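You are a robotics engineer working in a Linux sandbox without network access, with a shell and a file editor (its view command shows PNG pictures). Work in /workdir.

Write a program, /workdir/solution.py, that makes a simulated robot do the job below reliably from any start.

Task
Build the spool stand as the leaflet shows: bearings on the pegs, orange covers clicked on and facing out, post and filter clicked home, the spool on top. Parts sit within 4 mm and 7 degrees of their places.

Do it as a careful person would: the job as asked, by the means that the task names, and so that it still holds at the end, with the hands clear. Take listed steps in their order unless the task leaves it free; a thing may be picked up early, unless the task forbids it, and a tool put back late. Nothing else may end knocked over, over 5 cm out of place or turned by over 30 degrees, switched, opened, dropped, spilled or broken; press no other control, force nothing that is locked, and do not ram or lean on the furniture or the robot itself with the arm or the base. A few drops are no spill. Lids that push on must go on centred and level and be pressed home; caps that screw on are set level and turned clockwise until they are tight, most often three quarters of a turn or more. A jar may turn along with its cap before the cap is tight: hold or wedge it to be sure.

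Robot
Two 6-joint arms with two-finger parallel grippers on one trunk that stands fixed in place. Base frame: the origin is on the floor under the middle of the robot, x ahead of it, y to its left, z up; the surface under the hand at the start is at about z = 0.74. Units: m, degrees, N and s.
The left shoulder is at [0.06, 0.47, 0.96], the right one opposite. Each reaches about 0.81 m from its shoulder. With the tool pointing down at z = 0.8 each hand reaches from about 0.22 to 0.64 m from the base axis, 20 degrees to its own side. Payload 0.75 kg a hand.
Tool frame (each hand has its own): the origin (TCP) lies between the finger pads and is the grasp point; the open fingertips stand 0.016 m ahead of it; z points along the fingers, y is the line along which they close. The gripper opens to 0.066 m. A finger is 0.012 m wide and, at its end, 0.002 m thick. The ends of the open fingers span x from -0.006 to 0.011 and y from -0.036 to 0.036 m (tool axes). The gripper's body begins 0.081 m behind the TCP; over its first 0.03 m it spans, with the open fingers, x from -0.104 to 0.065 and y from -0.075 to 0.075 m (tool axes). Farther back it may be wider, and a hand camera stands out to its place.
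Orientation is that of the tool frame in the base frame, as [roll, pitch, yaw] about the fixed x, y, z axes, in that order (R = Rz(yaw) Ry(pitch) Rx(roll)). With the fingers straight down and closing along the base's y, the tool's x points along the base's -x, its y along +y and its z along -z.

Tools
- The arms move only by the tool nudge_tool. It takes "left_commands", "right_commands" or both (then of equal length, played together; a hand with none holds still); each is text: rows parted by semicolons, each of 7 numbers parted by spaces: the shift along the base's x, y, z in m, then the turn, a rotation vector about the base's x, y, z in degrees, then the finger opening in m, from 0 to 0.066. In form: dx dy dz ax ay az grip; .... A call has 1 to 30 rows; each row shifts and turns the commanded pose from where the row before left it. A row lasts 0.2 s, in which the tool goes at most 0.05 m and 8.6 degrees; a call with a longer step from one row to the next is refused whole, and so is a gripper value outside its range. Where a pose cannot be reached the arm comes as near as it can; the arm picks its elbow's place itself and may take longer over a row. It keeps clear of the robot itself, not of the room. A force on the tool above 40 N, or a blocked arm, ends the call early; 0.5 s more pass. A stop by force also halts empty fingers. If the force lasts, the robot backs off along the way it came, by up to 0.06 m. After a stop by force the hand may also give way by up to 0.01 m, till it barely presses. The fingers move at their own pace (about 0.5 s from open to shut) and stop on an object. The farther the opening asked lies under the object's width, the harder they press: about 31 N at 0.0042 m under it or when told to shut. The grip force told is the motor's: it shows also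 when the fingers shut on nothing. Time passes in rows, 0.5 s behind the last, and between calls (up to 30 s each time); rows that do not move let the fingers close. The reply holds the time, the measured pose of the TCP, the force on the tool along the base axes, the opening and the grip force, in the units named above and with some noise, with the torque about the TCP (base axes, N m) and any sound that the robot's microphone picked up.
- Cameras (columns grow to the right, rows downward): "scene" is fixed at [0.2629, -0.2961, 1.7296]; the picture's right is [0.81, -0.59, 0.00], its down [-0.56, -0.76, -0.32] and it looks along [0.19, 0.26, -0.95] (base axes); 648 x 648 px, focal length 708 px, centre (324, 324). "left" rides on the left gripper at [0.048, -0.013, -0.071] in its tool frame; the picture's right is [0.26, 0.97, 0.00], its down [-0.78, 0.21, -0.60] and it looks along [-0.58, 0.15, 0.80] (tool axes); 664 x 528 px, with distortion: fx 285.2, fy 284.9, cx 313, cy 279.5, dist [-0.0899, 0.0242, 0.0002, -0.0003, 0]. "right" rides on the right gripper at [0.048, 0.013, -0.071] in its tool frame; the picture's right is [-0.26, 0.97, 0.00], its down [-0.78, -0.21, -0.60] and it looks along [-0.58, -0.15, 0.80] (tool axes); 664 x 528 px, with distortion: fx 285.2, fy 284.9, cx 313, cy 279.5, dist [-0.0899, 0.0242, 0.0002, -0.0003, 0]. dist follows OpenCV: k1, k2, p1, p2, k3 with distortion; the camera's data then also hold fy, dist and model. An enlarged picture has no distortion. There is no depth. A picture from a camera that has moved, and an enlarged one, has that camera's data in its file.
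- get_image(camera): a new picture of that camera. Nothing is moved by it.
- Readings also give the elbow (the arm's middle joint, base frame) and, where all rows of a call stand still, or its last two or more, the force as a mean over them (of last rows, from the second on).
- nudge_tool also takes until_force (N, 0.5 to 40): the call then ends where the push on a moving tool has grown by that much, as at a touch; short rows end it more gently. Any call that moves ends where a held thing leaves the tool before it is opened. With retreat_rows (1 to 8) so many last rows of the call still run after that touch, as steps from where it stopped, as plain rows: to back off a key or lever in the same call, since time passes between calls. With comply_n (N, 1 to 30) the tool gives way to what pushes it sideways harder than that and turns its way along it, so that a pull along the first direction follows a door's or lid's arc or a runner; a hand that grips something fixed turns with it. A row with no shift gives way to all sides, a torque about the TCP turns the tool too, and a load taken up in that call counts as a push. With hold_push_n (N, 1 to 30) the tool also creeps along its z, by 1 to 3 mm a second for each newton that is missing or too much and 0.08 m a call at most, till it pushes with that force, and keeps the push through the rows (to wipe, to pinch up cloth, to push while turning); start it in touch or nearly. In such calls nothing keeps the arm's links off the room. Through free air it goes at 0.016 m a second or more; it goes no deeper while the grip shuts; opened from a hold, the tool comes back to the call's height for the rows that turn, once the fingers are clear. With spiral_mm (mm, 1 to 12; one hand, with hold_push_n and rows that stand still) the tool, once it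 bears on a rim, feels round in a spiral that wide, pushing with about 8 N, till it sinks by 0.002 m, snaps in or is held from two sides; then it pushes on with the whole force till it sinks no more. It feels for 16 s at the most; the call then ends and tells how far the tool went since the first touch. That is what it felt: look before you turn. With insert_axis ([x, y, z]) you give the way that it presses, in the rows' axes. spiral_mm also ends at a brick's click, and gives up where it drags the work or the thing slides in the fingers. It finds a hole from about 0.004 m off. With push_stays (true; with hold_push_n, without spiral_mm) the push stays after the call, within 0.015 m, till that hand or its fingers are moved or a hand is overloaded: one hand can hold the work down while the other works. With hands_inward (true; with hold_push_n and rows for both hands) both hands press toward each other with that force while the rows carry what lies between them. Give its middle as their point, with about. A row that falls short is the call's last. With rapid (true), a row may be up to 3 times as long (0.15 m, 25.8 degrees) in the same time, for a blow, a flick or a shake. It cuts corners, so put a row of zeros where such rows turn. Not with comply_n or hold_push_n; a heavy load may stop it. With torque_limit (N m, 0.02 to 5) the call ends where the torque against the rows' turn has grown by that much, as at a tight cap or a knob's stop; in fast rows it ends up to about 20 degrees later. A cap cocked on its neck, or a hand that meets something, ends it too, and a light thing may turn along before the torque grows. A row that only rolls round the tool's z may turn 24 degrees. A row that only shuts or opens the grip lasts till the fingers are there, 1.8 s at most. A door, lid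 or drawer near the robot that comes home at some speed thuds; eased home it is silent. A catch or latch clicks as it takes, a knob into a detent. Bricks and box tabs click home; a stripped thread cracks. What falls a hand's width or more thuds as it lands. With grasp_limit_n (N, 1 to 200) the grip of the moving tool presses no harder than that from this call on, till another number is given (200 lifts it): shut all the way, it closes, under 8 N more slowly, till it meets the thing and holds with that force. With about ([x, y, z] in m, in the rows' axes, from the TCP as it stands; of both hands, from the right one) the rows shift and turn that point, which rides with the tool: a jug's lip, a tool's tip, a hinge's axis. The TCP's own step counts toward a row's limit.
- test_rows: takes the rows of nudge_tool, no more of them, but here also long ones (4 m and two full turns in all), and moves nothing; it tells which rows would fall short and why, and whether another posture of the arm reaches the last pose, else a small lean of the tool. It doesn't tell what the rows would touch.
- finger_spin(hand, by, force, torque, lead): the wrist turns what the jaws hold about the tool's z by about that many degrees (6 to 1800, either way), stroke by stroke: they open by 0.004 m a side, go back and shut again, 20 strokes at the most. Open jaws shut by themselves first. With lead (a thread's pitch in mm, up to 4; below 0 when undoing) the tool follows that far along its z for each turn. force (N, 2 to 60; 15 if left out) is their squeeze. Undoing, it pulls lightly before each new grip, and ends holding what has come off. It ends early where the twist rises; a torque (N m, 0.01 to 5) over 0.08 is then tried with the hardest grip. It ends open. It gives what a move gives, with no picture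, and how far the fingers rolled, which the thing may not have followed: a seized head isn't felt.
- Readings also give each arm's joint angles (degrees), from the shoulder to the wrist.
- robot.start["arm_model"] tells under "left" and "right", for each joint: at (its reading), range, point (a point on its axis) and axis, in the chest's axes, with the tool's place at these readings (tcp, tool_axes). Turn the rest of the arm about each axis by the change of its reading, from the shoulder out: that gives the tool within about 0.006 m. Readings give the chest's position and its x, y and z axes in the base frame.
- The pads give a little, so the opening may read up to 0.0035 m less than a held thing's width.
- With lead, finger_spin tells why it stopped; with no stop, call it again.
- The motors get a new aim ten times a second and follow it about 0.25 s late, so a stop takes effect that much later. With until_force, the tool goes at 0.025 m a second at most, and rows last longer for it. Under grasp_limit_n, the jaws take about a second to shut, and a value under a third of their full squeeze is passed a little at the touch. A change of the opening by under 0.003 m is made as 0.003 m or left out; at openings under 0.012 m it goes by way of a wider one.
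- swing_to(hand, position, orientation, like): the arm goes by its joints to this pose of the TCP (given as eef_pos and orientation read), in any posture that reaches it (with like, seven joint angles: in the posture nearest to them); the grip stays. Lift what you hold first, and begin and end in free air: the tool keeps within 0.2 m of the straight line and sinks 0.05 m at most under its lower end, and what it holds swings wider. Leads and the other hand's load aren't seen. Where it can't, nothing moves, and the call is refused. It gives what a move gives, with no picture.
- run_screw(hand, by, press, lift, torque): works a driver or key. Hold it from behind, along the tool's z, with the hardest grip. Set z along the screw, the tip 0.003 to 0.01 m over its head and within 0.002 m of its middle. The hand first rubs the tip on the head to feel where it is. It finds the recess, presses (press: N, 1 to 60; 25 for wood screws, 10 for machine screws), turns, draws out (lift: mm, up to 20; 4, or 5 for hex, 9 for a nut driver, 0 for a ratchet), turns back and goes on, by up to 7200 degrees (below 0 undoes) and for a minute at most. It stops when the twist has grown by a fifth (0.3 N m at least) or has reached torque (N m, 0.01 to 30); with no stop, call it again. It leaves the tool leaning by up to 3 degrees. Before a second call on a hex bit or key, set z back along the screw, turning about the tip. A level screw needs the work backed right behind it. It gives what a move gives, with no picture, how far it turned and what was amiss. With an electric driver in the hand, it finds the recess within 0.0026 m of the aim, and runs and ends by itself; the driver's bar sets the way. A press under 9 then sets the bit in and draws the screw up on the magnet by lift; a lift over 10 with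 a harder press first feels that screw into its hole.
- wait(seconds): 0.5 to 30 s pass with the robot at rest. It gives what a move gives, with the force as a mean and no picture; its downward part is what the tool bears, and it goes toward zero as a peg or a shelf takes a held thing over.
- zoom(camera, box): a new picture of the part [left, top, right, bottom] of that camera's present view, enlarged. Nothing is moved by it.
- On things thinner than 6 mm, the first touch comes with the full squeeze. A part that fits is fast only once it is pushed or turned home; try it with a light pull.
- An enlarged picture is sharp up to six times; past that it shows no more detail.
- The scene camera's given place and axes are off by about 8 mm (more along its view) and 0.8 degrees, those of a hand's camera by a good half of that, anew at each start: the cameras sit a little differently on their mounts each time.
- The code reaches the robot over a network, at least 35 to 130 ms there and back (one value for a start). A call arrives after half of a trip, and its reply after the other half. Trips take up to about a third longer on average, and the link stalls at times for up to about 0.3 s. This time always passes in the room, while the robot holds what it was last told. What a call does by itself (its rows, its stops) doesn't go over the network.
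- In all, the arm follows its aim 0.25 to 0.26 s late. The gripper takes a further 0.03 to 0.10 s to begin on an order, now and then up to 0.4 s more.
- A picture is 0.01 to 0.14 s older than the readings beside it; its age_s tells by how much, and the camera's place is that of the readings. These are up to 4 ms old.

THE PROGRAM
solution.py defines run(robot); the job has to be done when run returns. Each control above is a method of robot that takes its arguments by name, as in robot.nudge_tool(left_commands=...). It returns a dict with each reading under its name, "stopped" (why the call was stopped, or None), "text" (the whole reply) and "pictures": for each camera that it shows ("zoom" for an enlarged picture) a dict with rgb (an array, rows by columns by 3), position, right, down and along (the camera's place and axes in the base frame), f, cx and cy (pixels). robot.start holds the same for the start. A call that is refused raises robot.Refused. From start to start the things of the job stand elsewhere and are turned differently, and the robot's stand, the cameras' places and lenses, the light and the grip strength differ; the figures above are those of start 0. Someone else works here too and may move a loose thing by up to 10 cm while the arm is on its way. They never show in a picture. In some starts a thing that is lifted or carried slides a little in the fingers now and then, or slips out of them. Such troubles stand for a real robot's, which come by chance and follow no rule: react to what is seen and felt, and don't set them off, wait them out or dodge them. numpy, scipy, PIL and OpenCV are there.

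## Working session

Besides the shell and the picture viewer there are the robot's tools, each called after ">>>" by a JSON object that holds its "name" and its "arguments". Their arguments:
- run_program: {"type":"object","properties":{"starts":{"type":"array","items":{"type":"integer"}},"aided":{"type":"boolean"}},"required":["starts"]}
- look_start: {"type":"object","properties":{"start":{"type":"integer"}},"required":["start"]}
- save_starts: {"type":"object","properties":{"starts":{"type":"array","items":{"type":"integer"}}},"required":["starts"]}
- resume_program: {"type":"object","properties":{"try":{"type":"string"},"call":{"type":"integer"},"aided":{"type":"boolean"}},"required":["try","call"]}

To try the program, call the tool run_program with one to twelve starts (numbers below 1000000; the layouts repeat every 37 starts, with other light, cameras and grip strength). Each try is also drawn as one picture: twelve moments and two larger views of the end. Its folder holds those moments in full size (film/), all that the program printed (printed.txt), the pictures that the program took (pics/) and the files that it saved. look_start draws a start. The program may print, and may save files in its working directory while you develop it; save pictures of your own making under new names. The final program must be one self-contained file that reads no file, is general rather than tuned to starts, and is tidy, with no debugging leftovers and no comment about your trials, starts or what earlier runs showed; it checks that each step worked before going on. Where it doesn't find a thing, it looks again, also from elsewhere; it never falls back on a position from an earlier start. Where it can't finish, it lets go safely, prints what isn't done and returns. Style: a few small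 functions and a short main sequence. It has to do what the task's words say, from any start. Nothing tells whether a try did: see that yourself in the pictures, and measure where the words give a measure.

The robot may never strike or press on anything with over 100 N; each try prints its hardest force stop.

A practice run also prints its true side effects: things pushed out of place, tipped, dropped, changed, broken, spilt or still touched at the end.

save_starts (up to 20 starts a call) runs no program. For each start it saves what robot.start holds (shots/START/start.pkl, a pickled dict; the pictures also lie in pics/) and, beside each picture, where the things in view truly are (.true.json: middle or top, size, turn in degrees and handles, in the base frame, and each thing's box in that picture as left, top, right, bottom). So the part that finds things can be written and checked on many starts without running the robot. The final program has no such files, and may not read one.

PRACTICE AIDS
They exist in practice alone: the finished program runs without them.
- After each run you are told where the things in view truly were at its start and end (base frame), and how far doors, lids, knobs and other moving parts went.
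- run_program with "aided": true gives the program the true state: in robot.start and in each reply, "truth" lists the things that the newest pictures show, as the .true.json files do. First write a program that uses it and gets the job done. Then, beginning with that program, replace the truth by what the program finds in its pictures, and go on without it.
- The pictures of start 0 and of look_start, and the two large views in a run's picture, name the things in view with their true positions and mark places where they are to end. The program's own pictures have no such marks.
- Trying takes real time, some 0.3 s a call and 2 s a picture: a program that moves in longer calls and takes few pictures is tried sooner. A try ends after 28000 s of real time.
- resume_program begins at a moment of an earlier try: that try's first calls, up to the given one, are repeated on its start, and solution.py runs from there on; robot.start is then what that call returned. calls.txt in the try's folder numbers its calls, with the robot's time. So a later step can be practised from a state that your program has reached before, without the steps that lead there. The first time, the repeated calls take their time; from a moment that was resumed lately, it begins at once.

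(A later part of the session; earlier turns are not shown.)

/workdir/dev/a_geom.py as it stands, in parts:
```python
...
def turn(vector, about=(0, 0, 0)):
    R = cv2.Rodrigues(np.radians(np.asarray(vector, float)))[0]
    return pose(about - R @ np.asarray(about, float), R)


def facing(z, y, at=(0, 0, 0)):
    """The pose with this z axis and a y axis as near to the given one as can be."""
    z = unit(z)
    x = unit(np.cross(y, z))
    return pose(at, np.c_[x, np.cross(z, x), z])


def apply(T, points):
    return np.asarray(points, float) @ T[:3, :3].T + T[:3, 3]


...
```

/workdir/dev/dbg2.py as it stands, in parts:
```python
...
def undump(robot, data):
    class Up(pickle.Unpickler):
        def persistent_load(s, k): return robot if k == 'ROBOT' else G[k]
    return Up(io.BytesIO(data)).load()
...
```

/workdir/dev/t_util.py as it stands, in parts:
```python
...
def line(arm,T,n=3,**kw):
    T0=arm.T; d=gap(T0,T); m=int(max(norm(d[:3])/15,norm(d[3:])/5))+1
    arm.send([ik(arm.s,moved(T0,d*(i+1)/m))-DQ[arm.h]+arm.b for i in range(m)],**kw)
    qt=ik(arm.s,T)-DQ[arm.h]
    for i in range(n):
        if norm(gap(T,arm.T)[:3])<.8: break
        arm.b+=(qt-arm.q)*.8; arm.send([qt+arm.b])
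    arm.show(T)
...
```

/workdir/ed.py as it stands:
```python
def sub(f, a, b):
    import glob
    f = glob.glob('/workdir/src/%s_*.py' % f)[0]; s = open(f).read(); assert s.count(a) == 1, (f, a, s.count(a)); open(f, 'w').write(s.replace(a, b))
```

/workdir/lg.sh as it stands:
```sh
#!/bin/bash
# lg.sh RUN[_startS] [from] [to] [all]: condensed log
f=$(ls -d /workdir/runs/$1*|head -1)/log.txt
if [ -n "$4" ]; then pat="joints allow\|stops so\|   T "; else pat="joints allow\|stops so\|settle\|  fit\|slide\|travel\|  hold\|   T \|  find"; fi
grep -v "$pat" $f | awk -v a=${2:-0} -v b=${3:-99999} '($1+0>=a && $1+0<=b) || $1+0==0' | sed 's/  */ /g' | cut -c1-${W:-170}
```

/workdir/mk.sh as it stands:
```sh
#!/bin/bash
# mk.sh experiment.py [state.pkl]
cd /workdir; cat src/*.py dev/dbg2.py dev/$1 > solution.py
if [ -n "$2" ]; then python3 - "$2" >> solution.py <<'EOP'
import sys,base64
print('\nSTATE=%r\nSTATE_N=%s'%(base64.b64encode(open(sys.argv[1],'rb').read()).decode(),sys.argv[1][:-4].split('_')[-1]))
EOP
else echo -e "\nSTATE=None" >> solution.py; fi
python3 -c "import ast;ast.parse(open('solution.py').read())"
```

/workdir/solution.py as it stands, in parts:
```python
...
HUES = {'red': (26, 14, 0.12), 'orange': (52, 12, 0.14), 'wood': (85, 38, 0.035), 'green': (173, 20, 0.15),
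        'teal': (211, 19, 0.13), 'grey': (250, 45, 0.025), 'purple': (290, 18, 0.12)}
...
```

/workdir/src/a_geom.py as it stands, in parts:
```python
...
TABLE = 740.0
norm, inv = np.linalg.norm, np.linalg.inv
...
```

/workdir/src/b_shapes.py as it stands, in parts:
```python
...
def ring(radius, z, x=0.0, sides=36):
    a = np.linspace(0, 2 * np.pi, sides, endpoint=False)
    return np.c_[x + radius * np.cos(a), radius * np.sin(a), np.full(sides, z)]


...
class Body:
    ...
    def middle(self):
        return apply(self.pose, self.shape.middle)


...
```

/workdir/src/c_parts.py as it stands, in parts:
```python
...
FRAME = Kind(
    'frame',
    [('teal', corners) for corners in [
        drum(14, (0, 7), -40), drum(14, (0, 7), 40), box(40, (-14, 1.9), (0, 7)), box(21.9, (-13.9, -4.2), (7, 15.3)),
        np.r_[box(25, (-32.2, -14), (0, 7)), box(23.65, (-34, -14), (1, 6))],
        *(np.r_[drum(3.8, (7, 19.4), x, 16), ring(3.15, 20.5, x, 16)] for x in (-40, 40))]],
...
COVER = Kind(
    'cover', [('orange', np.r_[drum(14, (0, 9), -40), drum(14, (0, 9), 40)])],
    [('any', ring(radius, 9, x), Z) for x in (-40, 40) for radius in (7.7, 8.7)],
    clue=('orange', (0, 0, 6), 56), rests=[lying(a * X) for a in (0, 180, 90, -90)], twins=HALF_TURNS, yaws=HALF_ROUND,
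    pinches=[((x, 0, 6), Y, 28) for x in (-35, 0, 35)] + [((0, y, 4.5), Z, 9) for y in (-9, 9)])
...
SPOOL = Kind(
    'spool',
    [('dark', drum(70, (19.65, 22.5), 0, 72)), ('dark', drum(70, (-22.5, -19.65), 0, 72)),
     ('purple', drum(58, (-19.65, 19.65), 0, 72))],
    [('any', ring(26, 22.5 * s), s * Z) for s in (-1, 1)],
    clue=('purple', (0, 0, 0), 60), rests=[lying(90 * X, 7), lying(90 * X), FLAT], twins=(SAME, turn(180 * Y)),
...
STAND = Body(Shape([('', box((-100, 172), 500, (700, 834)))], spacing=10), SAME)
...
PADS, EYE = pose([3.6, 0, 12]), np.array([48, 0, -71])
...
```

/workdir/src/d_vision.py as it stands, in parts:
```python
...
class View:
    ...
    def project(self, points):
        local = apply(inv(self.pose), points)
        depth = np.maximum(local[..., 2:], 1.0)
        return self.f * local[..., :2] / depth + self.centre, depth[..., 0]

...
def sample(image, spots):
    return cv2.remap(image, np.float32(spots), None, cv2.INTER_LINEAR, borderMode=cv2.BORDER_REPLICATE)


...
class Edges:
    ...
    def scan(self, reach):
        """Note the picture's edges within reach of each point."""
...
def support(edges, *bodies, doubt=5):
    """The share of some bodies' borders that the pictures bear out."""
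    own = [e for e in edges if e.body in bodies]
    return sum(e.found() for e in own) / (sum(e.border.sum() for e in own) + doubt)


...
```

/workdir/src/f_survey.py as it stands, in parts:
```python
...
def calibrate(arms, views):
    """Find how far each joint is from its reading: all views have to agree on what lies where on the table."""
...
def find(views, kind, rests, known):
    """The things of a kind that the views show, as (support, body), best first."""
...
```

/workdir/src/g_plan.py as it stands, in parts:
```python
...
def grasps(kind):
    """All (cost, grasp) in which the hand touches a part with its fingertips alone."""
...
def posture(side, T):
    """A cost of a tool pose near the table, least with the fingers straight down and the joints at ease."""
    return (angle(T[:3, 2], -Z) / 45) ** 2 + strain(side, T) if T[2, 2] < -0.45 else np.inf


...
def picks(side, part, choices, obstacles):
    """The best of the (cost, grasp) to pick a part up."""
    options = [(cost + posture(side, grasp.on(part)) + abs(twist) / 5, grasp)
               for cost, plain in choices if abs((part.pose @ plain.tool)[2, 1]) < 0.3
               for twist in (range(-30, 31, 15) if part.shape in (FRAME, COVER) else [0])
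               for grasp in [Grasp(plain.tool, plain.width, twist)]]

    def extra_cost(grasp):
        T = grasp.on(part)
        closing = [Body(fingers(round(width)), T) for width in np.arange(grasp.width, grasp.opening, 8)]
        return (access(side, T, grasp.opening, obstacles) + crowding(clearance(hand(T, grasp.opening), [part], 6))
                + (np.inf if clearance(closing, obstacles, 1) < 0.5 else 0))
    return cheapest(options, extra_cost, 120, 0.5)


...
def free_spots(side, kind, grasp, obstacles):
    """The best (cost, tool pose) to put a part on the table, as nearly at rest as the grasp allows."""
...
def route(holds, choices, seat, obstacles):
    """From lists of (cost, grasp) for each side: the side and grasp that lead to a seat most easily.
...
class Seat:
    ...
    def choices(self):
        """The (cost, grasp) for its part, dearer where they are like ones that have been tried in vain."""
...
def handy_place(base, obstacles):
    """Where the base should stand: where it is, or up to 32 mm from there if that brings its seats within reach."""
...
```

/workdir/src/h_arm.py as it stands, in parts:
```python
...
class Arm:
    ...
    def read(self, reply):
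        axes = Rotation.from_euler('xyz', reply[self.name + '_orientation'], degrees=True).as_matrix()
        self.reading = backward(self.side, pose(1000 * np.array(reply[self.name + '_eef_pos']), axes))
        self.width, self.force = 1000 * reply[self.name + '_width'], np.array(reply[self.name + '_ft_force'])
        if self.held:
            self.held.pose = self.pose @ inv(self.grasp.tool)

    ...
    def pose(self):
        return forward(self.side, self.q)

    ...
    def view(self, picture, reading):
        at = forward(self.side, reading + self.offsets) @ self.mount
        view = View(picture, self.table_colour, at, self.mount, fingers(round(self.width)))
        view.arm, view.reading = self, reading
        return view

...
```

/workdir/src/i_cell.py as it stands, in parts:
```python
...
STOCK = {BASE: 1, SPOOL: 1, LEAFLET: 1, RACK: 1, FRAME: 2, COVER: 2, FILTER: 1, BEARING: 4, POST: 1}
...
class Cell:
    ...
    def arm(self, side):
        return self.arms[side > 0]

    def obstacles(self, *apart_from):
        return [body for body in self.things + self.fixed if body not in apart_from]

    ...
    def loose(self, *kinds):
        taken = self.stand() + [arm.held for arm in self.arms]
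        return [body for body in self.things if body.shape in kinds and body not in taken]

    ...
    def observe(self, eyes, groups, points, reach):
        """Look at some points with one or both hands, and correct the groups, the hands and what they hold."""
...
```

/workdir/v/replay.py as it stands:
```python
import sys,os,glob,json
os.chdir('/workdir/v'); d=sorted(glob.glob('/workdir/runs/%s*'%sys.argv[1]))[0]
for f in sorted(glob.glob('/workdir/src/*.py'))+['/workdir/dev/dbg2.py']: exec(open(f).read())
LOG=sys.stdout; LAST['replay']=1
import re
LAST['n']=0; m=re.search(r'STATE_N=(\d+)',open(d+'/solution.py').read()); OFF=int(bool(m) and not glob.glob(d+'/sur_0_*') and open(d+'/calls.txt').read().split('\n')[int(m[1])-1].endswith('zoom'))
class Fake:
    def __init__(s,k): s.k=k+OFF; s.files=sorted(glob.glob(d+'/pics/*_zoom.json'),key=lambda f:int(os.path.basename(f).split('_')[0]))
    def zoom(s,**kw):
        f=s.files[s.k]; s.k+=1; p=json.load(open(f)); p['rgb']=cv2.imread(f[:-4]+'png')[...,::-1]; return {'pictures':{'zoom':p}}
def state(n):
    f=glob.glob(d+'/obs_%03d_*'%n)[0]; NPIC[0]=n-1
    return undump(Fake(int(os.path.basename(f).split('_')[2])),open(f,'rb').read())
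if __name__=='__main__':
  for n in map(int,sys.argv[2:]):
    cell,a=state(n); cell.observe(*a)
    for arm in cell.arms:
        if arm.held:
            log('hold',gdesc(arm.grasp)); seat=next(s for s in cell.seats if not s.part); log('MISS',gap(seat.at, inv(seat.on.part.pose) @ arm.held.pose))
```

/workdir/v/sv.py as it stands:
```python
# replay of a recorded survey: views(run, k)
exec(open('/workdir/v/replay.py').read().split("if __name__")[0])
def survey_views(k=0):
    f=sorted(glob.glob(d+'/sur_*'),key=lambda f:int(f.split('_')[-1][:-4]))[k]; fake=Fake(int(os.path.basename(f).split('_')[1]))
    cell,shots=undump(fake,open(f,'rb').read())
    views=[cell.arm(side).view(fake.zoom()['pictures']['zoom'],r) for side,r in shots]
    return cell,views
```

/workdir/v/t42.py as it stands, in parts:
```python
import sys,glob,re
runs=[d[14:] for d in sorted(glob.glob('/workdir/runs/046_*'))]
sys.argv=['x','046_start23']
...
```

```bash
cd /workdir && python3 - <<'E'
from ed import sub
sub('g', "for twist in (range(-30, 31, 15) if part.shape in (FRAME, COVER) else [0])", "for twist in (range(-30, 31, 15) if part.shape in (FRAME, COVER) and abs((plain.tool @ PADS)[0, 3]) < 20 else [0])")
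sub('g', '''"""The best of the (cost, grasp) to pick a part up."""''', '''"""The best of the (cost, grasp) to pick a part up; closing on its flat sides may twist it into line."""''')
E
cat > v/t44.py <<'E'
import sys,glob,re
sys.argv=['x','046_start53']
exec(open('/workdir/v/replay.py').read().split("if __name__")[0])
for r in ('046_start45','046_start9'):
    cell=undump(None,open(glob.glob('/workdir/runs/%s/state_done0_*'%r)[0],'rb').read()); seat=cell.seats[1]; ch=seat.choices()
    for part in cell.loose(FRAME):
        h={s:picks(s,part,ch,cell.obstacles(part)) for s in (1,-1)}; print(r,part.middle,[o[0][0] if o else 99 for o in h.values()]); route(h,ch,seat,cell.obstacles(part))
LOG=open('/dev/null','w'); S=[]
for r in ['046_start23','046_start9','046_start38','046_start47','046_start53','046_start11','046_start45','046_start13','046_start39']:
    d='/workdir/runs/'+r
    for f in sorted(glob.glob(d+'/obs_*'))[::5]:
        cell,a=state(int(os.path.basename(f)[4:7])); E=cell.observe(*a)
        row={}
        for col,kind in (('teal',FRAME),('orange',COVER),('purple',SPOOL)):
            own=[e for e in E if e.body.shape is kind]; h0=HUES[col]
            if sum(e.border.sum() for e in own)<40: continue
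            res=[]
            for dh,dt,k in ((0,0,1),(-5,5,1),(-10,10,1),(5,5,1),(0,0,.75),(0,0,.5),(0,0,1.3),(-5,5,.75)):
                HUES[col]=(h0[0]+dh,h0[1]+dt,h0[2]*k)
                for e in own: e.view.maps.pop(col,None)
                for e in own: e.scan(1)
                res.append(support(own,*{e.body for e in own}))
            HUES[col]=h0; row[col]=res
        S.append(row)
for col in ('teal','orange','purple'):
    A=np.array([s[col] for s in S if col in s])*100; print(col,len(A),A.mean(0),np.percentile(A,5,axis=0))
E
python3 v/t44.py
```

```text
046_start45 [587.9  83.5 750.3] [99, np.float64(9.032833116847385)]
   0     1 route frame inf
046_start9 [668.3 139.7 750.3] [99, np.float64(12.01162618843116)]
   0     1 route frame inf
teal 259 [79.2 80.9 81.8 79.5 68.7 69.1 77.2 70.1] [57.5 59.9 60.  57.5 33.  33.  51.6 37.1]
orange 148 [94.1 94.4 94.5 94.1 94.2 93.4 93.8 94.5] [87.  87.  87.6 87.  87.6 84.6 86.6 87.7]
purple 20 [86.1 86.3 86.4 86.3 86.7 87.1 84.3 86.9] [80.1 80.1 80.1 80.4 80.7 81.1 78.3 80.7]
```

```bash
cd /workdir && python3 - <<'E'
from ed import sub
sub('d', "'teal': (211, 19, 0.13)", "'teal': (206, 24, 0.13)")
sub('c', """    pinches=[((0, -24, 5.5), X, 50), ((0, -16, 5.5), Y, 36), ((-39, 0, 5.5), Y, 28), ((39, 0, 5.5), Y, 28),
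             ((0, -8, 7.6), Z, 15.3), ((0, -25, 3.5), Z, 7)])""", """    pinches=[((0, -24, 5.5), X, 50), ((0, -16, 5.5), Y, 36), ((0, -8, 7.6), Z, 15.3), ((0, -25, 3.5), Z, 7),
             *(((s * x, 0, 5.5), turn(s * slant * Z)[:3, 1], 28) for s in (-1, 1) for x, slant in ((39, 0), (40, 25)))])""")
sub('g', "facing(np.roll(axis, 1), sign * axis)", "facing(X if axis[2] > 0.5 else Z, sign * axis)")
E
python3 - <<'E'
src=open('/workdir/v/t44.py').read().split("LOG=open")[0]
exec(src); print(len(grasps(FRAME)), time.process_time())
E
```

```text
046_start45 [587.9  83.5 750.3] [99, np.float64(3.309422861334653)]
   0     1 route frame 8.4 -1 at [46.7  3.1 19.1] z [-0.2 -0.1 -1. ] y [-0.4  0.9  0. ] w 28 tw 0 => at [-0.4  7.4  7.6] z [ 0.3 -1.   0. ] y [ 0.  0. -1.] w 15 tw 0
046_start9 [668.3 139.7 750.3] [99, np.float64(4.12561677427615)]
   0     1 route frame 9.5 -1 at [44.   1.9 20.3] z [-0.5 -0.2 -0.9] y [ 0.4 -0.9 -0. ] w 28 tw 0 => at [-7.4  5.6  7.6] z [ 0.3 -1.   0. ] y [0. 0. 1.] w 15 tw 0
671 2.040511299
```

```bash
cd /workdir && cat > v/t45.py <<'E'
import sys,resource
sys.argv=['x','046_start41']
def rss(t): print(t,resource.getrusage(0).ru_maxrss//1024,'MB',flush=True)
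exec(open('/workdir/v/sv.py').read()); rss('import'); LOG=open('/dev/null','w')
cell,views=survey_views(0); rss('views')
calibrate(cell.arms,views); rss('calib')
for kind in STOCK: find(views,kind,kind.rests[:1],[STAND])
rss('find')
del views
cell=undump(None,open(glob.glob('/workdir/runs/046_start53/state_survey_48*')[0],'rb').read())
handy_place(cell.base.part,cell.obstacles(cell.base.part)); rss('handy')
seat=cell.seats[0]; ch=seat.choices()
for part in cell.loose(FRAME):
    h={s:picks(s,part,ch,cell.obstacles(part)) for s in (1,-1)}; route(h,ch,seat,cell.obstacles(part))
rss('route')
E
python3 v/t45.py; free -m; df -h /workdir | tail -1; for s in 39 41 44 14; do tail -n2 runs/046_start$s/log.txt | cut -c1-120; ls -l --time-style=full-iso runs/046_start$s/log.txt | cut -c20-; tail -n1 runs/046_start$s/calls.txt; done
```

```text
import 97 MB
views 216 MB
calib 346 MB
find 424 MB
handy 424 MB
route 424 MB
               total        used        free      shared  buff/cache   available
Mem:            3984         387        3063          13         784        3597
Swap:              0           0           0
/dev/vda        252G  4.8G   77G   6% /
 590   215  settle right True miss [ 0.6  0.2  0.5 -0.1 -0.   0.2] F [1.6 1.8 3.5]
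 591   217  grip right 0 15.9 F [0.8 1.8 3.2]
agent 51485 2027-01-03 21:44:44.293059956 +0000 runs/046_start39/log.txt
592 1292.6 s nudge_tool
  46    48   recognise bearing [408. 135. 755.] -> 0.89 [408. 135. 755.] up [-0. -0.  1.] x [-0.6  0.8]
  46    48   fit f011 close bea 0.28
agent 5190 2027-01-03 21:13:01.244990401 +0000 runs/046_start41/log.txt
46 112.4 s zoom
  51    62   fit f012 close pos 0.62
  51    62 SURVEY base[ 348. -268.  758.] choc[ 428. -478.  750.] spoo[ 428. -478.  817.] leaf[ 767. -272.  872.] rack[4
agent 6382 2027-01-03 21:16:19.564997649 +0000 runs/046_start44/log.txt
51 152.3 s zoom
  47    69   fit f012 close pos 0.50
  47    69 SURVEY base[ 557. -167.  758.] choc[ 537. -423.  750.] spoo[ 537. -423.  817.] leaf[767. -99. 872.] rack[456.
agent 6019 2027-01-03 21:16:04.628997103 +0000 runs/046_start14/log.txttail: cannot open 'runs/046_start14/calls.txt' for reading: No such file or directory
```

View /workdir/v/a.png

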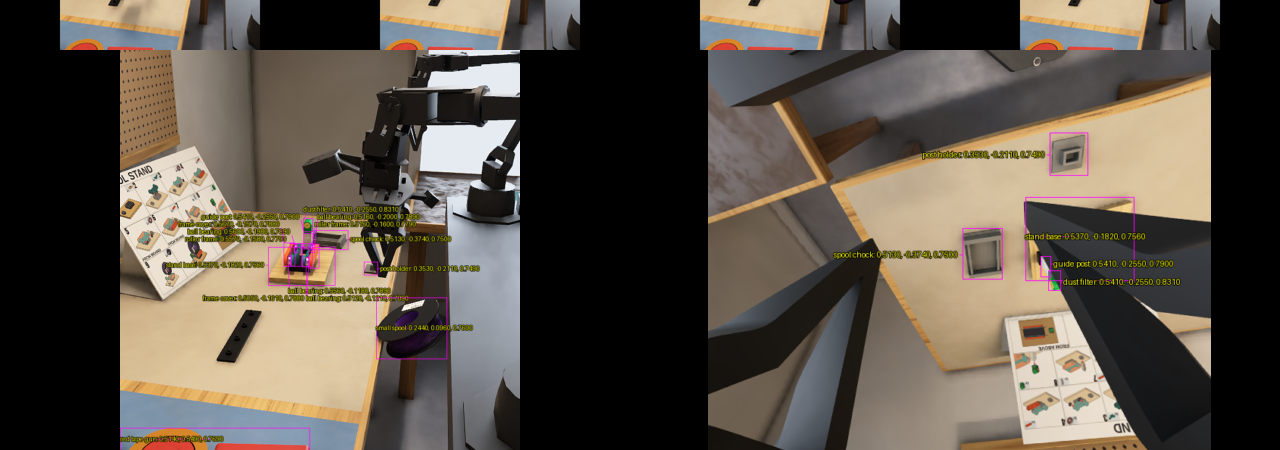

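```bash
cd /workdir && cat > v/t46.py <<'E'
import sys,glob
sys.argv=['x','046_start41']
exec(open('/workdir/v/sv.py').read()); LOG=open('/dev/null','w'); out=[]
for d in sorted(glob.glob('/workdir/runs/046_*')):
    if not glob.glob(d+'/pics/*_zoom.json'): continue
    cell,views=survey_views(0); v=views[6]
    P=np.stack(np.meshgrid(np.arange(150,400.),np.arange(-250,-50.),[740.]),-1)[:,:,0]
    im=np.uint8(np.clip(sample(v.rgb,v.project(P)[0])*170,0,255)).copy(); im[:8,::50]=(255,0,0); im[-8:,::50]=(255,0,0)
    cv2.putText(im,d[-7:],(150,30),0,.5,(255,0,0),1); out.append(im)
out+=[0*out[0]]*(-len(out)%4)
cv2.imwrite('a.png',np.vstack([np.hstack(out[k:k+4]) for k in range(0,len(out),4)])[...,::-1])
E
python3 v/t46.py
```

```text
(no output)
```

View /workdir/v/a.png

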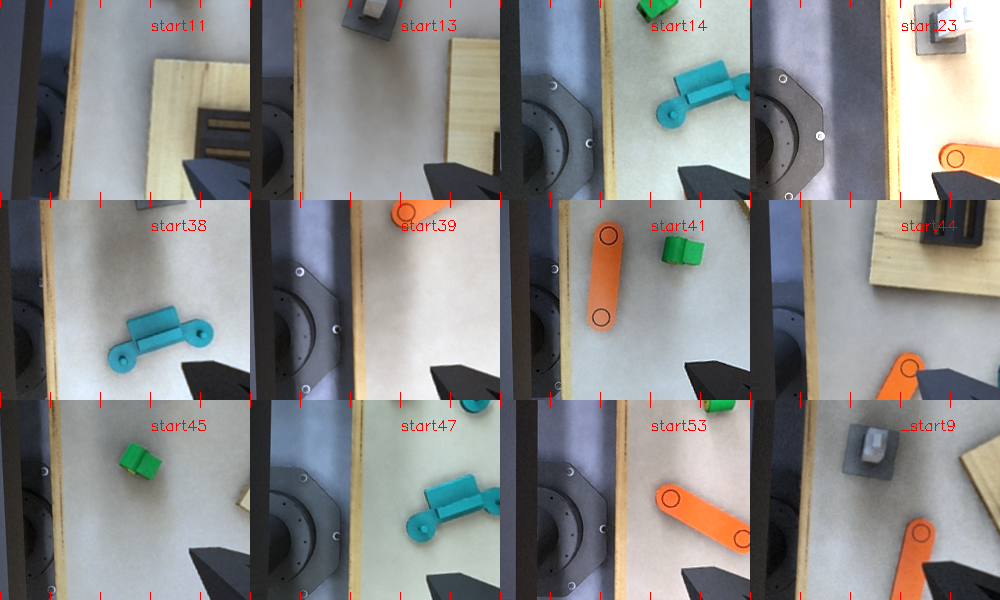

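```bash
cd /workdir && python3 - <<'E'
from ed import sub
sub('g', """        for x, y in itertools.product(range(300, 520, 30), range(-420, 300, 30)):
            spot = pose([x, y, TABLE + 2 - lowest]) @ T
            options.append((posture(side, spot) + (tilt + foot - lowest) / 10 + np.hypot(x - 380, y) / 200, spot))""",
"""        for x, y in itertools.product(range(NEAREST, 560, 30), range(-420, 300, 30)):
            spot = pose([x, y, TABLE + 2 - lowest] - apply(T @ own, kind.middle) * [1, 1, 0]) @ T
            options.append((posture(side, spot) + (tilt + foot - lowest) / 10 + np.hypot(x - 400, y) / 200, spot))""")
sub('g', """        options += [(cost + norm((spot + way)[:2] - [400, -250 * side]) / 20, (side, T, way)) for way in ring(70, 0, sides=12)]""",
"""        options += [(cost + norm((spot + way)[:2] - [400, -250 * side]) / 20, (side, T, way))
                    for way in ring(70, 0, sides=12) if way[0] > min(-1, NEAREST - part.middle[0])]""")
sub('g', """class Trouble(Exception):""", """NEAREST = 345  # Nothing is put nearer to the robot than this, for the table ends a little nearer.


class Trouble(Exception):""")
sub('d', "self.maps[colour] = np.float32(like)\n        return self.maps[colour]", "self.maps[colour] = np.float32(like)\n        return self.maps[colour]")
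E
sed -n 1,12p src/g_plan.py; cat src/b_shapes.py; grep -a "TROUBLE\|SET DOWN" runs/046_start11/log.txt | cut -c1-150; W=200 ./lg.sh 046_start11 0 99999 | grep -a "route filter"
```

```text
# ---------------------------------------------------------------- planning

NEAREST = 345  # Nothing is put nearer to the robot than this, for the table ends a little nearer.


class Trouble(Exception):
    """A step has not worked."""


def hand(T, opening):
# ------------------------------------------------------------------ shapes

def box(x, y, z):
    """Corners of a box; a single number stands for the range from minus to plus it."""
    return np.array(list(itertools.product(*[(-r, r) if np.isscalar(r) else r for r in (x, y, z)])), float)


def rectangle(x, y, z):
    return box(x, y, [z])[[0, 1, 3, 2]]


def ring(radius, z, x=0.0, sides=36):
    a = np.linspace(0, 2 * np.pi, sides, endpoint=False)
    return np.c_[x + radius * np.cos(a), radius * np.sin(a), np.full(sides, z)]


def drum(radius, z, x=0.0, sides=36):
    return np.vstack([ring(radius, h, x, sides) for h in z])


def along_edges(edges, spacing):
    """Rows of point, direction and whatever else is known of an edge, at even steps along each."""
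    rows = []
    for a, b, *known in edges:
        n = max(1, round(norm(b - a) / spacing))
        rows.append(np.c_[a + np.outer((np.arange(n) + 0.5) / n, b - a), [np.hstack([unit(b - a), *known])] * n])
    return np.vstack(rows)


class Shape:
    """Convex solids (colour, corners) with flat marks on them (colour, outline, normal)."""

    def __init__(self, solids, marks=(), spacing=1.5):
        self.colours = np.array([item[0] for item in [*solids, *marks]])
        self.corners = np.vstack([corners for _, corners in solids])
        self.low, self.high = self.corners.min(0), self.corners.max(0)
        self.middle = (self.low + self.high) / 2
        self.radius = norm(self.corners - self.middle, axis=1).max()
        self.planes, edges = [], []
        for k, (_, corners) in enumerate(solids):
            hull = ConvexHull(corners)
            normals = hull.equations[:, :3]
            self.planes.append(np.unique(hull.equations.round(4), axis=0))
            edges += [(*corners[np.delete(hull.simplices[i], side)], normals[i], normals[j], normals[i] + normals[j], k)
                      for (i, side), j in np.ndenumerate(hull.neighbors) if j > i and normals[i] @ normals[j] < 0.9999]
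        self.skin = np.r_[self.corners, along_edges(edges, 2 * spacing)[:, :3]]
        for k, (_, outline, normal) in enumerate(marks, len(solids)):
            edges += [(a, b, normal, normal, unit(a - outline.mean(0)), k) for a, b in zip(outline, np.roll(outline, 1, 0))]
        rows = along_edges(edges, spacing)
        for k, planes in enumerate(self.planes):
            buried = (rows[:, :3] @ planes[:, :3].T + planes[:, 3]).max(1) < 0.05
            rows = rows[~buried | (rows[:, -1] == k) | (rows[:, -1] >= len(solids))]
        self.points, self.tangents, self.n1, self.n2, self.outward = np.split(rows[:, :-1], 5, axis=1)
        self.colour, self.printed = self.colours[rows[:, -1].astype(int)], rows[:, -1] >= len(solids)

    def distance(self, points, limit):
        """How near the points come to the solids (own axes), at most the limit."""
        near = points[((points > self.low - limit) & (points < self.high + limit)).all(1)]
        if not len(near):
            return limit
        return min(limit, *((near @ planes[:, :3].T + planes[:, 3]).max(1).min() for planes in self.planes))

    def hides(self, eye, points):
        """Which points lie behind one of the solids as seen from the eye (own axes)."""
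        hidden = np.zeros(len(points), bool)
        rays = points - eye
        ends = 1 - 0.6 / norm(rays, axis=1)
        for planes in self.planes:
            height = planes[:, :3] @ eye + planes[:, 3] + 0.05
            slope = rays @ planes[:, :3].T
            t = -height / np.where(abs(slope) < 1e-9, 1e-9, slope)
            enter = np.where(slope < 0, t, 0).max(1, initial=0)
            hidden |= (height.max() > 0) & (enter < np.minimum(np.where(slope >= 0, t, 1).min(1, initial=1), ends))
        return hidden


class Body:
    """A shape at a pose."""

    def __init__(self, shape, at=None):
        self.shape, self.pose = shape, at

    @property
    def middle(self):
        return apply(self.pose, self.shape.middle)


def shift_all(bodies, change):
    for body in bodies:
        body.pose = change @ body.pose


def clearance(these, those, limit):
    """The least distance between two sets of bodies, at most the limit."""
    for a, b in itertools.product(these, those):
        if norm(a.middle - b.middle) < a.shape.radius + b.shape.radius + limit:
            T = inv(a.pose) @ b.pose
            limit = b.shape.distance(apply(inv(T), a.shape.skin), a.shape.distance(apply(T, b.shape.skin), limit))
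            if limit < 0:
                break
    return limit


 793   269 SET DOWN right
 793   269 TROUBLE the filter has to be taken in another way < fetch < g
 773 267 route filter inf
 787 268 route filter inf
 842 278 route filter 5.3 -1 at [-13. 0. 20.] z [1. 0. 0.] y [ 0. -1. 0.] w 25 tw 0 => at [ 0. 3.6 31. ] z [-0. -0. -1.] y [-1. 0. 0.] w 22 tw 0
 857 279 route filter 4.3 -1 at [-13.8 0.1 20.2] z [1. 0. 0.] y [ 0. -1. -0.] w 25 tw 0 => at [ 0. 3.6 34. ] z [-0. -0. -1.] y [-1. 0. 0.] w 22 tw 0
 879 280 route filter 0.6 1 at [-0.4 3.5 34.6] z [-0. -0. -1.] y [-1. -0. 0.] w 22 tw 0 => None
```

```bash
cd /workdir && ./mk.sh m14.py && cat dev/m14.py && python3 v/replay.py 046_start53 198 | cut -c1-150 && python3 - <<'E'
import sys,glob
sys.argv=['x','046_start11']
exec(open('/workdir/v/replay.py').read().split("if __name__")[0])
f=[f for f in sorted(glob.glob(d+'/obs_*')) if int(f.split('_')[-1][:-4])==786][0]
cell,a=undump(None,open(f,'rb').read()); arm=a[0][0]
r=free_spots(arm.side,arm.held.shape,arm.grasp,cell.obstacles(arm.held)); print(r[0][0],(r[0][1]@inv(arm.grasp.tool))[:3])
E
```

```text
MAXT[0] = 14
   0     0   fit f198  pos 0.78 fil 0.88 bas[ 0. -1.7 0.  0.  0.  0.7] fil[-0.2 -0.  0.4 0.4 -1.3 0.1] R[ 0.8 0.7 0.5 0.3 -0.3 -0.2]
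   0     0 hold at [-9.  -0.  33.4] z [ 0.9  0.  -0.5] y [-0.  1.  0.] w 25 tw 0
   0     0 MISS [-2.5  1.6 63.6 -0.7 -1.4 -1. ]
3.298587463736511 [[  0.   -1.   -0.  345. ]
 [ -0.   -0.    1.  102.7]
 [ -1.    0.   -0.  753.2]]
```

>>> {"name": "run_program", "arguments": {"starts": [60,48,46,76,78,81,51]}}

```text
start 60: the program ran to its end; ended at 1835 s after 1137 calls; force stops 0; side effects: none; picture: runs/047_start60/film.png
truly, at the start (base frame, m): stand base middle [0.567, -0.162, 0.756], turned -12.0 degrees; roller frame middle [0.468, 0.05, 0.75], turned 177.0 degrees; ball bearing middle [0.583, 0.247, 0.755], turned -87.0 degrees; ball bearing middle [0.585, 0.195, 0.755], turned -87.0 degrees; roller frame middle [0.702, 0.155, 0.75], turned -89.0 degrees; ball bearing middle [0.587, 0.143, 0.755], turned -87.0 degrees; ball bearing middle [0.59, 0.091, 0.755], turned -87.0 degrees; small spool middle [0.513, -0.374, 0.817], turned -5.0 degrees; frame cover middle [0.403, -0.078, 0.744], turned 8.0 degrees; frame cover middle [0.41, 0.213, 0.744], turned -29.0 degrees; guide post middle [0.353, -0.211, 0.78], turned -91.0 degrees; dust filter middle [0.367, -0.344, 0.751], turned 34.0 degrees; post holder middle [0.353, -0.211, 0.749], turned -91.0 degrees; bearing rack middle [0.586, 0.169, 0.748], turned -87.0 degrees
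truly, at the end (base frame, m): stand base middle [0.553, -0.177, 0.756], turned -4.0 degrees; roller frame middle [0.576, -0.156, 0.779], turned 86.0 degrees; ball bearing middle [0.574, -0.196, 0.789], turned -91.0 degrees; ball bearing middle [0.58, -0.117, 0.789], turned -92.0 degrees; roller frame middle [0.535, -0.153, 0.779], turned -94.0 degrees; ball bearing middle [0.536, -0.113, 0.789], turned -99.0 degrees; ball bearing middle [0.53, -0.193, 0.789], turned -97.0 degrees; small spool middle [0.557, -0.155, 0.859], turned 130.0 degrees; frame cover middle [0.525, -0.152, 0.788], turned -94.0 degrees; frame cover middle [0.586, -0.157, 0.788], turned 86.0 degrees; post holder middle [0.354, -0.211, 0.749], turned -92.0 degrees; spool chock middle [0.513, -0.374, 0.75], turned -95.0 degrees; red tape gun middle [0.514, 0.549, 0.769], turned 10.0 degrees
truly, parts that move: brown carton right wall turns from 90 (shut) to 0 (open) degrees: 2 at the start, 2 to 2 on the way, 2 at the end; brown carton right bottom flap turns from 90 (shut) to 0 (open) degrees: -0 at the start, -0 to -0 on the way, -0 at the end
Trying again: the left arm fell short: stopped in row 13 (left hand): the held thing left the tool; the commanded pose is now the measured one.
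Trying again: the frame is not where it was.
Trying again: the left arm fell short: stopped in row 3 (left hand): the held thing left the tool; the commanded pose is now the measured one.
The spool stand is built.

start 48: the program ran to its end; ended at 1711 s after 1132 calls; force stops 0; side effects: none; picture: runs/047_start48/film.png
truly, at the start (base frame, m): stand base middle [0.383, -0.115, 0.756], turned 89.0 degrees; roller frame middle [0.536, 0.338, 0.75], turned 112.0 degrees; ball bearing middle [0.49, 0.225, 0.755], turned -90.0 degrees; ball bearing middle [0.49, 0.173, 0.755], turned -90.0 degrees; roller frame middle [0.553, 0.086, 0.75], turned 94.0 degrees; ball bearing middle [0.49, 0.121, 0.755], turned -90.0 degrees; ball bearing middle [0.49, 0.069, 0.755], turned -90.0 degrees; small spool middle [0.47, -0.326, 0.817], turned -1.0 degrees; frame cover middle [0.392, 0.089, 0.744], turned 51.0 degrees; frame cover middle [0.302, 0.197, 0.744], turned 150.0 degrees; guide post middle [0.3, -0.276, 0.78], turned -96.0 degrees; dust filter middle [0.399, -0.254, 0.751], turned -16.0 degrees; post holder middle [0.3, -0.276, 0.749], turned -96.0 degrees; bearing rack middle [0.49, 0.147, 0.748], turned -90.0 degrees; spool chock middle [0.47, -0.326, 0.75], turned -91.0 degrees
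truly, at the end (base frame, m): stand base middle [0.383, -0.12, 0.756], turned 87.0 degrees; roller frame middle [0.361, -0.098, 0.779], turned 177.0 degrees; ball bearing middle [0.401, -0.098, 0.789], turned -6.0 degrees; ball bearing middle [0.321, -0.094, 0.789], turned 155.0 degrees; roller frame middle [0.359, -0.139, 0.779], turned -3.0 degrees; ball bearing middle [0.319, -0.139, 0.789], turned -7.0 degrees; ball bearing middle [0.399, -0.142, 0.789], turned 0.0 degrees; small spool middle [0.36, -0.119, 0.859], turned -1.0 degrees; frame cover middle [0.362, -0.088, 0.788], turned 177.0 degrees; frame cover middle [0.359, -0.149, 0.788], turned -3.0 degrees; guide post middle [0.456, -0.123, 0.79], turned -93.0 degrees; dust filter middle [0.456, -0.123, 0.831], turned 87.0 degrees; post holder middle [0.3, -0.275, 0.749], turned -95.0 degrees; red tape gun middle [0.414, 0.549, 0.769], turned 10.0 degrees; spool chock middle [0.469, -0.326, 0.75], turned -91.0 degrees; bearing rack middle [0.488, 0.148, 0.748], turned -90.0 degrees
truly, parts that move: brown carton right top flap turns from 90 (shut) to 0 (open) degrees: -0 at the start, -0 to -0 on the way, -0 at the end; brown carton right bottom flap turns from 90 (shut) to 0 (open) degrees: -0 at the start, -0 to -0 on the way, -0 at the end
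Trying again: the cover is not where it was.
Trying again: the filter has to be taken in another way.
The spool stand is built.

start 46: the program ran to its end; ended at 1551 s after 1004 calls; force stops 0; side effects: none; picture: runs/047_start46/film.png
truly, at the start (base frame, m): stand base middle [0.473, -0.193, 0.756], turned -121.0 degrees; roller frame middle [0.655, 0.148, 0.75], turned 94.0 degrees; ball bearing middle [0.498, 0.134, 0.755], turned -89.0 degrees; ball bearing middle [0.498, 0.082, 0.755], turned -89.0 degrees; roller frame middle [0.384, 0.046, 0.75], turned 12.0 degrees; ball bearing middle [0.499, 0.03, 0.755], turned -89.0 degrees; ball bearing middle [0.5, -0.022, 0.755], turned -89.0 degrees; small spool middle [0.515, -0.355, 0.817], turned 0.0 degrees; frame cover middle [0.314, -0.087, 0.744], turned -80.0 degrees; frame cover middle [0.412, 0.277, 0.744], turned 11.0 degrees; guide post middle [0.268, -0.203, 0.78], turned -83.0 degrees; dust filter middle [0.308, -0.44, 0.751], turned 102.0 degrees; post holder middle [0.268, -0.203, 0.749], turned -83.0 degrees; bearing rack middle [0.499, 0.056, 0.748], turned -89.0 degrees; spool chock middle [0.515, -0.355, 0.75], turned -90.0 degrees
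truly, at the end (base frame, m): stand base middle [0.474, -0.192, 0.756], turned -121.0 degrees; roller frame middle [0.504, -0.186, 0.779], turned 149.0 degrees; ball bearing middle [0.448, -0.202, 0.789], turned -29.0 degrees; ball bearing middle [0.516, -0.243, 0.789], turned 146.0 degrees; roller frame middle [0.483, -0.221, 0.779], turned -31.0 degrees; ball bearing middle [0.471, -0.164, 0.789], turned -30.0 degrees; ball bearing middle [0.54, -0.205, 0.789], turned -27.0 degrees; small spool middle [0.494, -0.203, 0.859], turned 161.0 degrees; frame cover middle [0.51, -0.177, 0.788], turned -31.0 degrees; frame cover middle [0.478, -0.23, 0.788], turned 149.0 degrees; guide post middle [0.411, -0.154, 0.79], turned -122.0 degrees; dust filter middle [0.411, -0.154, 0.831], turned -122.0 degrees; red tape gun middle [0.414, 0.499, 0.769], turned 10.0 degrees; post holder middle [0.268, -0.203, 0.749], turned -83.0 degrees; spool chock middle [0.515, -0.355, 0.75], turned -90.0 degrees; brown carton right wall middle [0.37, 0.705, 0.744], turned to 2.0 degrees (shut 90.0, open 0.0)
truly, parts that move: brown carton right bottom flap turns from 90 (shut) to 0 (open) degrees: -0 at the start, -0 to -0 on the way, -0 at the end; brown carton right top flap turns from 90 (shut) to 0 (open) degrees: -0 at the start, -0 to -0 on the way, -0 at the end; brown carton right wall turns from 90 (shut) to 0 (open) degrees: 2 at the start, 2 to 2 on the way, 2 at the end; brown carton back top flap turns from 90 (shut) to 0 (open) degrees: 0 at the start, 0 to 0 on the way, 0 at the end; brown carton back bottom flap turns from 90 (shut) to 0 (open) degrees: 0 at the start, 0 to 0 on the way, 0 at the end
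Trying again: the cover is not where it was.
The spool stand is built.

start 76: the program ran to its end; ended at 2040 s after 1294 calls; force stops 0; side effects: none; picture: runs/047_start76/film.png
truly, at the start (base frame, m): stand base middle [0.514, -0.238, 0.756], turned 97.0 degrees; roller frame middle [0.574, -0.04, 0.75], turned 105.0 degrees; ball bearing middle [0.419, 0.12, 0.755], turned -86.0 degrees; ball bearing middle [0.423, 0.069, 0.755], turned -86.0 degrees; roller frame middle [0.461, 0.246, 0.75], turned -86.0 degrees; ball bearing middle [0.427, 0.017, 0.755], turned -86.0 degrees; ball bearing middle [0.431, -0.035, 0.755], turned -86.0 degrees; small spool middle [0.575, -0.397, 0.817], turned -18.0 degrees; frame cover middle [0.338, -0.242, 0.744], turned -30.0 degrees; frame cover middle [0.325, 0.073, 0.744], turned -92.0 degrees; guide post middle [0.34, -0.359, 0.78], turned -127.0 degrees; dust filter middle [0.394, -0.517, 0.751], turned 115.0 degrees; post holder middle [0.34, -0.359, 0.749], turned -127.0 degrees; bearing rack middle [0.425, 0.043, 0.748], turned -86.0 degrees; spool chock middle [0.575, -0.397, 0.75], turned -108.0 degrees
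truly, at the end (base frame, m): stand base middle [0.514, -0.24, 0.756], turned 96.0 degrees; roller frame middle [0.495, -0.263, 0.779], turned 6.0 degrees; ball bearing middle [0.529, -0.216, 0.788], turned 7.0 degrees; ball bearing middle [0.45, -0.224, 0.789], turned -171.0 degrees; roller frame middle [0.49, -0.222, 0.779], turned -174.0 degrees; ball bearing middle [0.455, -0.269, 0.789], turned 6.0 degrees; ball bearing middle [0.535, -0.26, 0.789], turned -171.0 degrees; small spool middle [0.492, -0.242, 0.859], turned -177.0 degrees; frame cover middle [0.496, -0.273, 0.788], turned -174.0 degrees; frame cover middle [0.489, -0.211, 0.788], turned 6.0 degrees; guide post middle [0.588, -0.232, 0.79], turned -84.0 degrees; dust filter middle [0.588, -0.232, 0.831], turned -84.0 degrees; post holder middle [0.34, -0.359, 0.749], turned -127.0 degrees; red tape gun middle [0.464, 0.449, 0.769], turned 10.0 degrees; brown carton right bottom flap middle [0.338, 0.655, 0.744], turned to -0.0 degrees (shut 90.0, open 0.0); brown carton back bottom flap middle [0.334, 0.685, 0.751], turned to 0.0 degrees (shut 90.0, open 0.0)
truly, parts that move: brown carton right bottom flap turns from 90 (shut) to 0 (open) degrees: -0 at the start, -0 to -0 on the way, -0 at the end; brown carton back bottom flap turns from 90 (shut) to 0 (open) degrees: 0 at the start, 0 to 0 on the way, 0 at the end; brown carton right wall turns from 90 (shut) to 0 (open) degrees: 2 at the start, 2 to 2 on the way, 2 at the end; brown carton right top flap turns from 90 (shut) to 0 (open) degrees: -0 at the start, -0 to -0 on the way, -0 at the end
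Trying again: the left arm fell short: stopped in row 5 (left hand): the held thing left the tool; the commanded pose is now the measured one.
Trying again: the frame is not where it was.
Trying again: the frame is not where it was.
Trying again: the filter is not where it was.
Trying again: the filter is not where it was.
Trying again: the filter is not where it was.
The spool stand is built.

start 78: the program ran to its end; ended at 1448 s after 1024 calls; force stops 0; side effects: none; picture: runs/047_start78/film.png
truly, at the start (base frame, m): stand base middle [0.475, -0.204, 0.756], turned 148.0 degrees; roller frame middle [0.56, 0.026, 0.75], turned -13.0 degrees; ball bearing middle [0.416, 0.127, 0.755], turned -110.0 degrees; ball bearing middle [0.398, 0.078, 0.755], turned -110.0 degrees; roller frame middle [0.473, 0.243, 0.75], turned -131.0 degrees; ball bearing middle [0.38, 0.029, 0.755], turned -110.0 degrees; ball bearing middle [0.362, -0.019, 0.755], turned -110.0 degrees; small spool middle [0.386, -0.484, 0.817], turned -36.0 degrees; frame cover middle [0.246, -0.159, 0.744], turned -84.0 degrees; frame cover middle [0.244, 0.121, 0.744], turned 89.0 degrees; guide post middle [0.288, -0.34, 0.78], turned -74.0 degrees; dust filter middle [0.32, -0.183, 0.751], turned -169.0 degrees; bearing rack middle [0.389, 0.054, 0.748], turned -110.0 degrees; post holder middle [0.288, -0.34, 0.749], turned -74.0 degrees
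truly, at the end (base frame, m): stand base middle [0.479, -0.204, 0.756], turned 147.0 degrees; roller frame middle [0.484, -0.234, 0.779], turned 57.0 degrees; ball bearing middle [0.47, -0.178, 0.789], turned -125.0 degrees; ball bearing middle [0.427, -0.245, 0.789], turned -129.0 degrees; roller frame middle [0.45, -0.212, 0.779], turned -123.0 degrees; ball bearing middle [0.464, -0.269, 0.789], turned -118.0 degrees; ball bearing middle [0.507, -0.201, 0.789], turned -124.0 degrees; small spool middle [0.468, -0.223, 0.859], turned 87.0 degrees; frame cover middle [0.493, -0.24, 0.788], turned 57.0 degrees; frame cover middle [0.441, -0.206, 0.788], turned -123.0 degrees; guide post middle [0.519, -0.142, 0.79], turned -33.0 degrees; dust filter middle [0.519, -0.142, 0.831], turned 147.0 degrees; post holder middle [0.289, -0.339, 0.749], turned -74.0 degrees; red tape gun middle [0.414, 0.449, 0.769], turned 10.0 degrees; spool chock middle [0.386, -0.484, 0.75], turned -126.0 degrees; brown carton right bottom flap middle [0.288, 0.655, 0.744], turned to -0.0 degrees (shut 90.0, open 0.0)
truly, parts that move: brown carton right bottom flap turns from 90 (shut) to 0 (open) degrees: -0 at the start, -0 to -0 on the way, -0 at the end; brown carton right wall turns from 90 (shut) to 0 (open) degrees: 2 at the start, 2 to 2 on the way, 2 at the end
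The spool stand is built.

start 81: the program ran to its end; ended at 1701 s after 1112 calls; force stops 0; side effects: none; picture: runs/047_start81/film.png
truly, at the start (base frame, m): stand base middle [0.349, -0.263, 0.756], turned 8.0 degrees; roller frame middle [0.392, -0.044, 0.75], turned -87.0 degrees; ball bearing middle [0.466, 0.035, 0.755], turned -85.0 degrees; ball bearing middle [0.471, -0.017, 0.755], turned -85.0 degrees; roller frame middle [0.406, 0.135, 0.75], turned -30.0 degrees; ball bearing middle [0.475, -0.069, 0.755], turned -85.0 degrees; ball bearing middle [0.48, -0.121, 0.755], turned -85.0 degrees; small spool middle [0.431, -0.471, 0.817], turned -6.0 degrees; frame cover middle [0.509, -0.277, 0.744], turned -104.0 degrees; frame cover middle [0.282, -0.059, 0.744], turned 120.0 degrees; guide post middle [0.3, -0.445, 0.78], turned -76.0 degrees; dust filter middle [0.55, -0.49, 0.751], turned -27.0 degrees; bearing rack middle [0.473, -0.043, 0.748], turned -85.0 degrees; post holder middle [0.3, -0.445, 0.749], turned -76.0 degrees; spool chock middle [0.431, -0.471, 0.75], turned -96.0 degrees
truly, at the end (base frame, m): stand base middle [0.352, -0.262, 0.756], turned 7.0 degrees; roller frame middle [0.328, -0.242, 0.779], turned -83.0 degrees; ball bearing middle [0.322, -0.203, 0.789], turned -88.0 degrees; ball bearing middle [0.332, -0.282, 0.789], turned -86.0 degrees; roller frame middle [0.369, -0.237, 0.779], turned 97.0 degrees; ball bearing middle [0.366, -0.197, 0.789], turned 100.0 degrees; ball bearing middle [0.376, -0.277, 0.789], turned -80.0 degrees; small spool middle [0.35, -0.24, 0.859], turned -83.0 degrees; frame cover middle [0.318, -0.243, 0.788], turned -83.0 degrees; frame cover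 middle [0.379, -0.236, 0.788], turned -83.0 degrees; guide post middle [0.361, -0.335, 0.79], turned 8.0 degrees; dust filter middle [0.361, -0.335, 0.831], turned -172.0 degrees; post holder middle [0.3, -0.444, 0.749], turned -76.0 degrees; red tape gun middle [0.414, 0.399, 0.769], turned 10.0 degrees; spool chock middle [0.431, -0.471, 0.75], turned -95.0 degrees; brown carton right wall middle [0.37, 0.605, 0.744], turned to 2.0 degrees (shut 90.0, open 0.0)
truly, parts that move: brown carton right wall turns from 90 (shut) to 0 (open) degrees: 2 at the start, 2 to 2 on the way, 2 at the end; brown carton right bottom flap turns from 90 (shut) to 0 (open) degrees: -0 at the start, -0 to -0 on the way, -0 at the end; brown carton back wall turns from 90 (shut) to 0 (open) degrees: 178 at the start, 178 to 178 on the way, 178 at the end; brown carton back bottom flap turns from 90 (shut) to 0 (open) degrees: 0 at the start, 0 to 0 on the way, 0 at the end; brown carton right top flap turns from 90 (shut) to 0 (open) degrees: -0 at the start, -0 to -0 on the way, -0 at the end; brown carton back top flap turns from 90 (shut) to 0 (open) degrees: 0 at the start, 0 to 0 on the way, 0 at the end
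Trying again: the frame is not where it was.
Trying again: the right arm fell short: stopped in row 5 (right hand): the held thing left the tool; the commanded pose is now the measured one.
The spool stand is built.

start 51: the program ran to its end; ended at 1851 s after 1216 calls; force stops 0; side effects: none; picture: runs/047_start51/film.png
truly, at the start (base frame, m): stand base middle [0.557, -0.167, 0.756], turned -1.0 degrees; roller frame middle [0.352, -0.16, 0.75], turned -18.0 degrees; ball bearing middle [0.493, 0.199, 0.755], turned -113.0 degrees; ball bearing middle [0.473, 0.151, 0.755], turned -113.0 degrees; roller frame middle [0.581, 0.248, 0.75], turned -98.0 degrees; ball bearing middle [0.453, 0.103, 0.755], turned -113.0 degrees; ball bearing middle [0.433, 0.055, 0.755], turned -113.0 degrees; small spool middle [0.537, -0.421, 0.817], turned 11.0 degrees; frame cover middle [0.349, -0.022, 0.744], turned -100.0 degrees; frame cover middle [0.311, 0.117, 0.744], turned 65.0 degrees; guide post middle [0.333, -0.352, 0.78], turned -98.0 degrees; dust filter middle [0.305, -0.247, 0.751], turned -36.0 degrees; bearing rack middle [0.463, 0.127, 0.748], turned -113.0 degrees; post holder middle [0.333, -0.352, 0.749], turned -98.0 degrees
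truly, at the end (base frame, m): stand base middle [0.531, -0.185, 0.756], turned 11.0 degrees; roller frame middle [0.547, -0.159, 0.779], turned 101.0 degrees; ball bearing middle [0.556, -0.198, 0.789], turned -76.0 degrees; ball bearing middle [0.541, -0.12, 0.789], turned 96.0 degrees; roller frame middle [0.506, -0.167, 0.779], turned -79.0 degrees; ball bearing middle [0.497, -0.128, 0.789], turned -93.0 degrees; ball bearing middle [0.512, -0.206, 0.788], turned -84.0 degrees; small spool middle [0.526, -0.163, 0.859], turned 99.0 degrees; frame cover middle [0.496, -0.169, 0.788], turned 101.0 degrees; frame cover middle [0.557, -0.157, 0.788], turned 101.0 degrees; guide post middle [0.544, -0.258, 0.79], turned -170.0 degrees; dust filter middle [0.544, -0.258, 0.831], turned -169.0 degrees; post holder middle [0.333, -0.352, 0.749], turned -98.0 degrees; red tape gun middle [0.464, 0.499, 0.769], turned 10.0 degrees; spool chock middle [0.537, -0.422, 0.75], turned -79.0 degrees; brown carton right bottom flap middle [0.338, 0.705, 0.744], turned to -0.0 degrees (shut 90.0, open 0.0)
truly, parts that move: brown carton right bottom flap turns from 90 (shut) to 0 (open) degrees: -0 at the start, -0 to -0 on the way, -0 at the end; brown carton right wall turns from 90 (shut) to 0 (open) degrees: 2 at the start, 2 to 2 on the way, 2 at the end; brown carton right top flap turns from 90 (shut) to 0 (open) degrees: -0 at the start, -0 to -0 on the way, -0 at the end; brown carton back bottom flap turns from 90 (shut) to 0 (open) degrees: 0 at the start, 0 to 0 on the way, 0 at the end
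Trying again: the cover is not where it was.
Trying again: the spool does not go in.
The spool stand is built.
```

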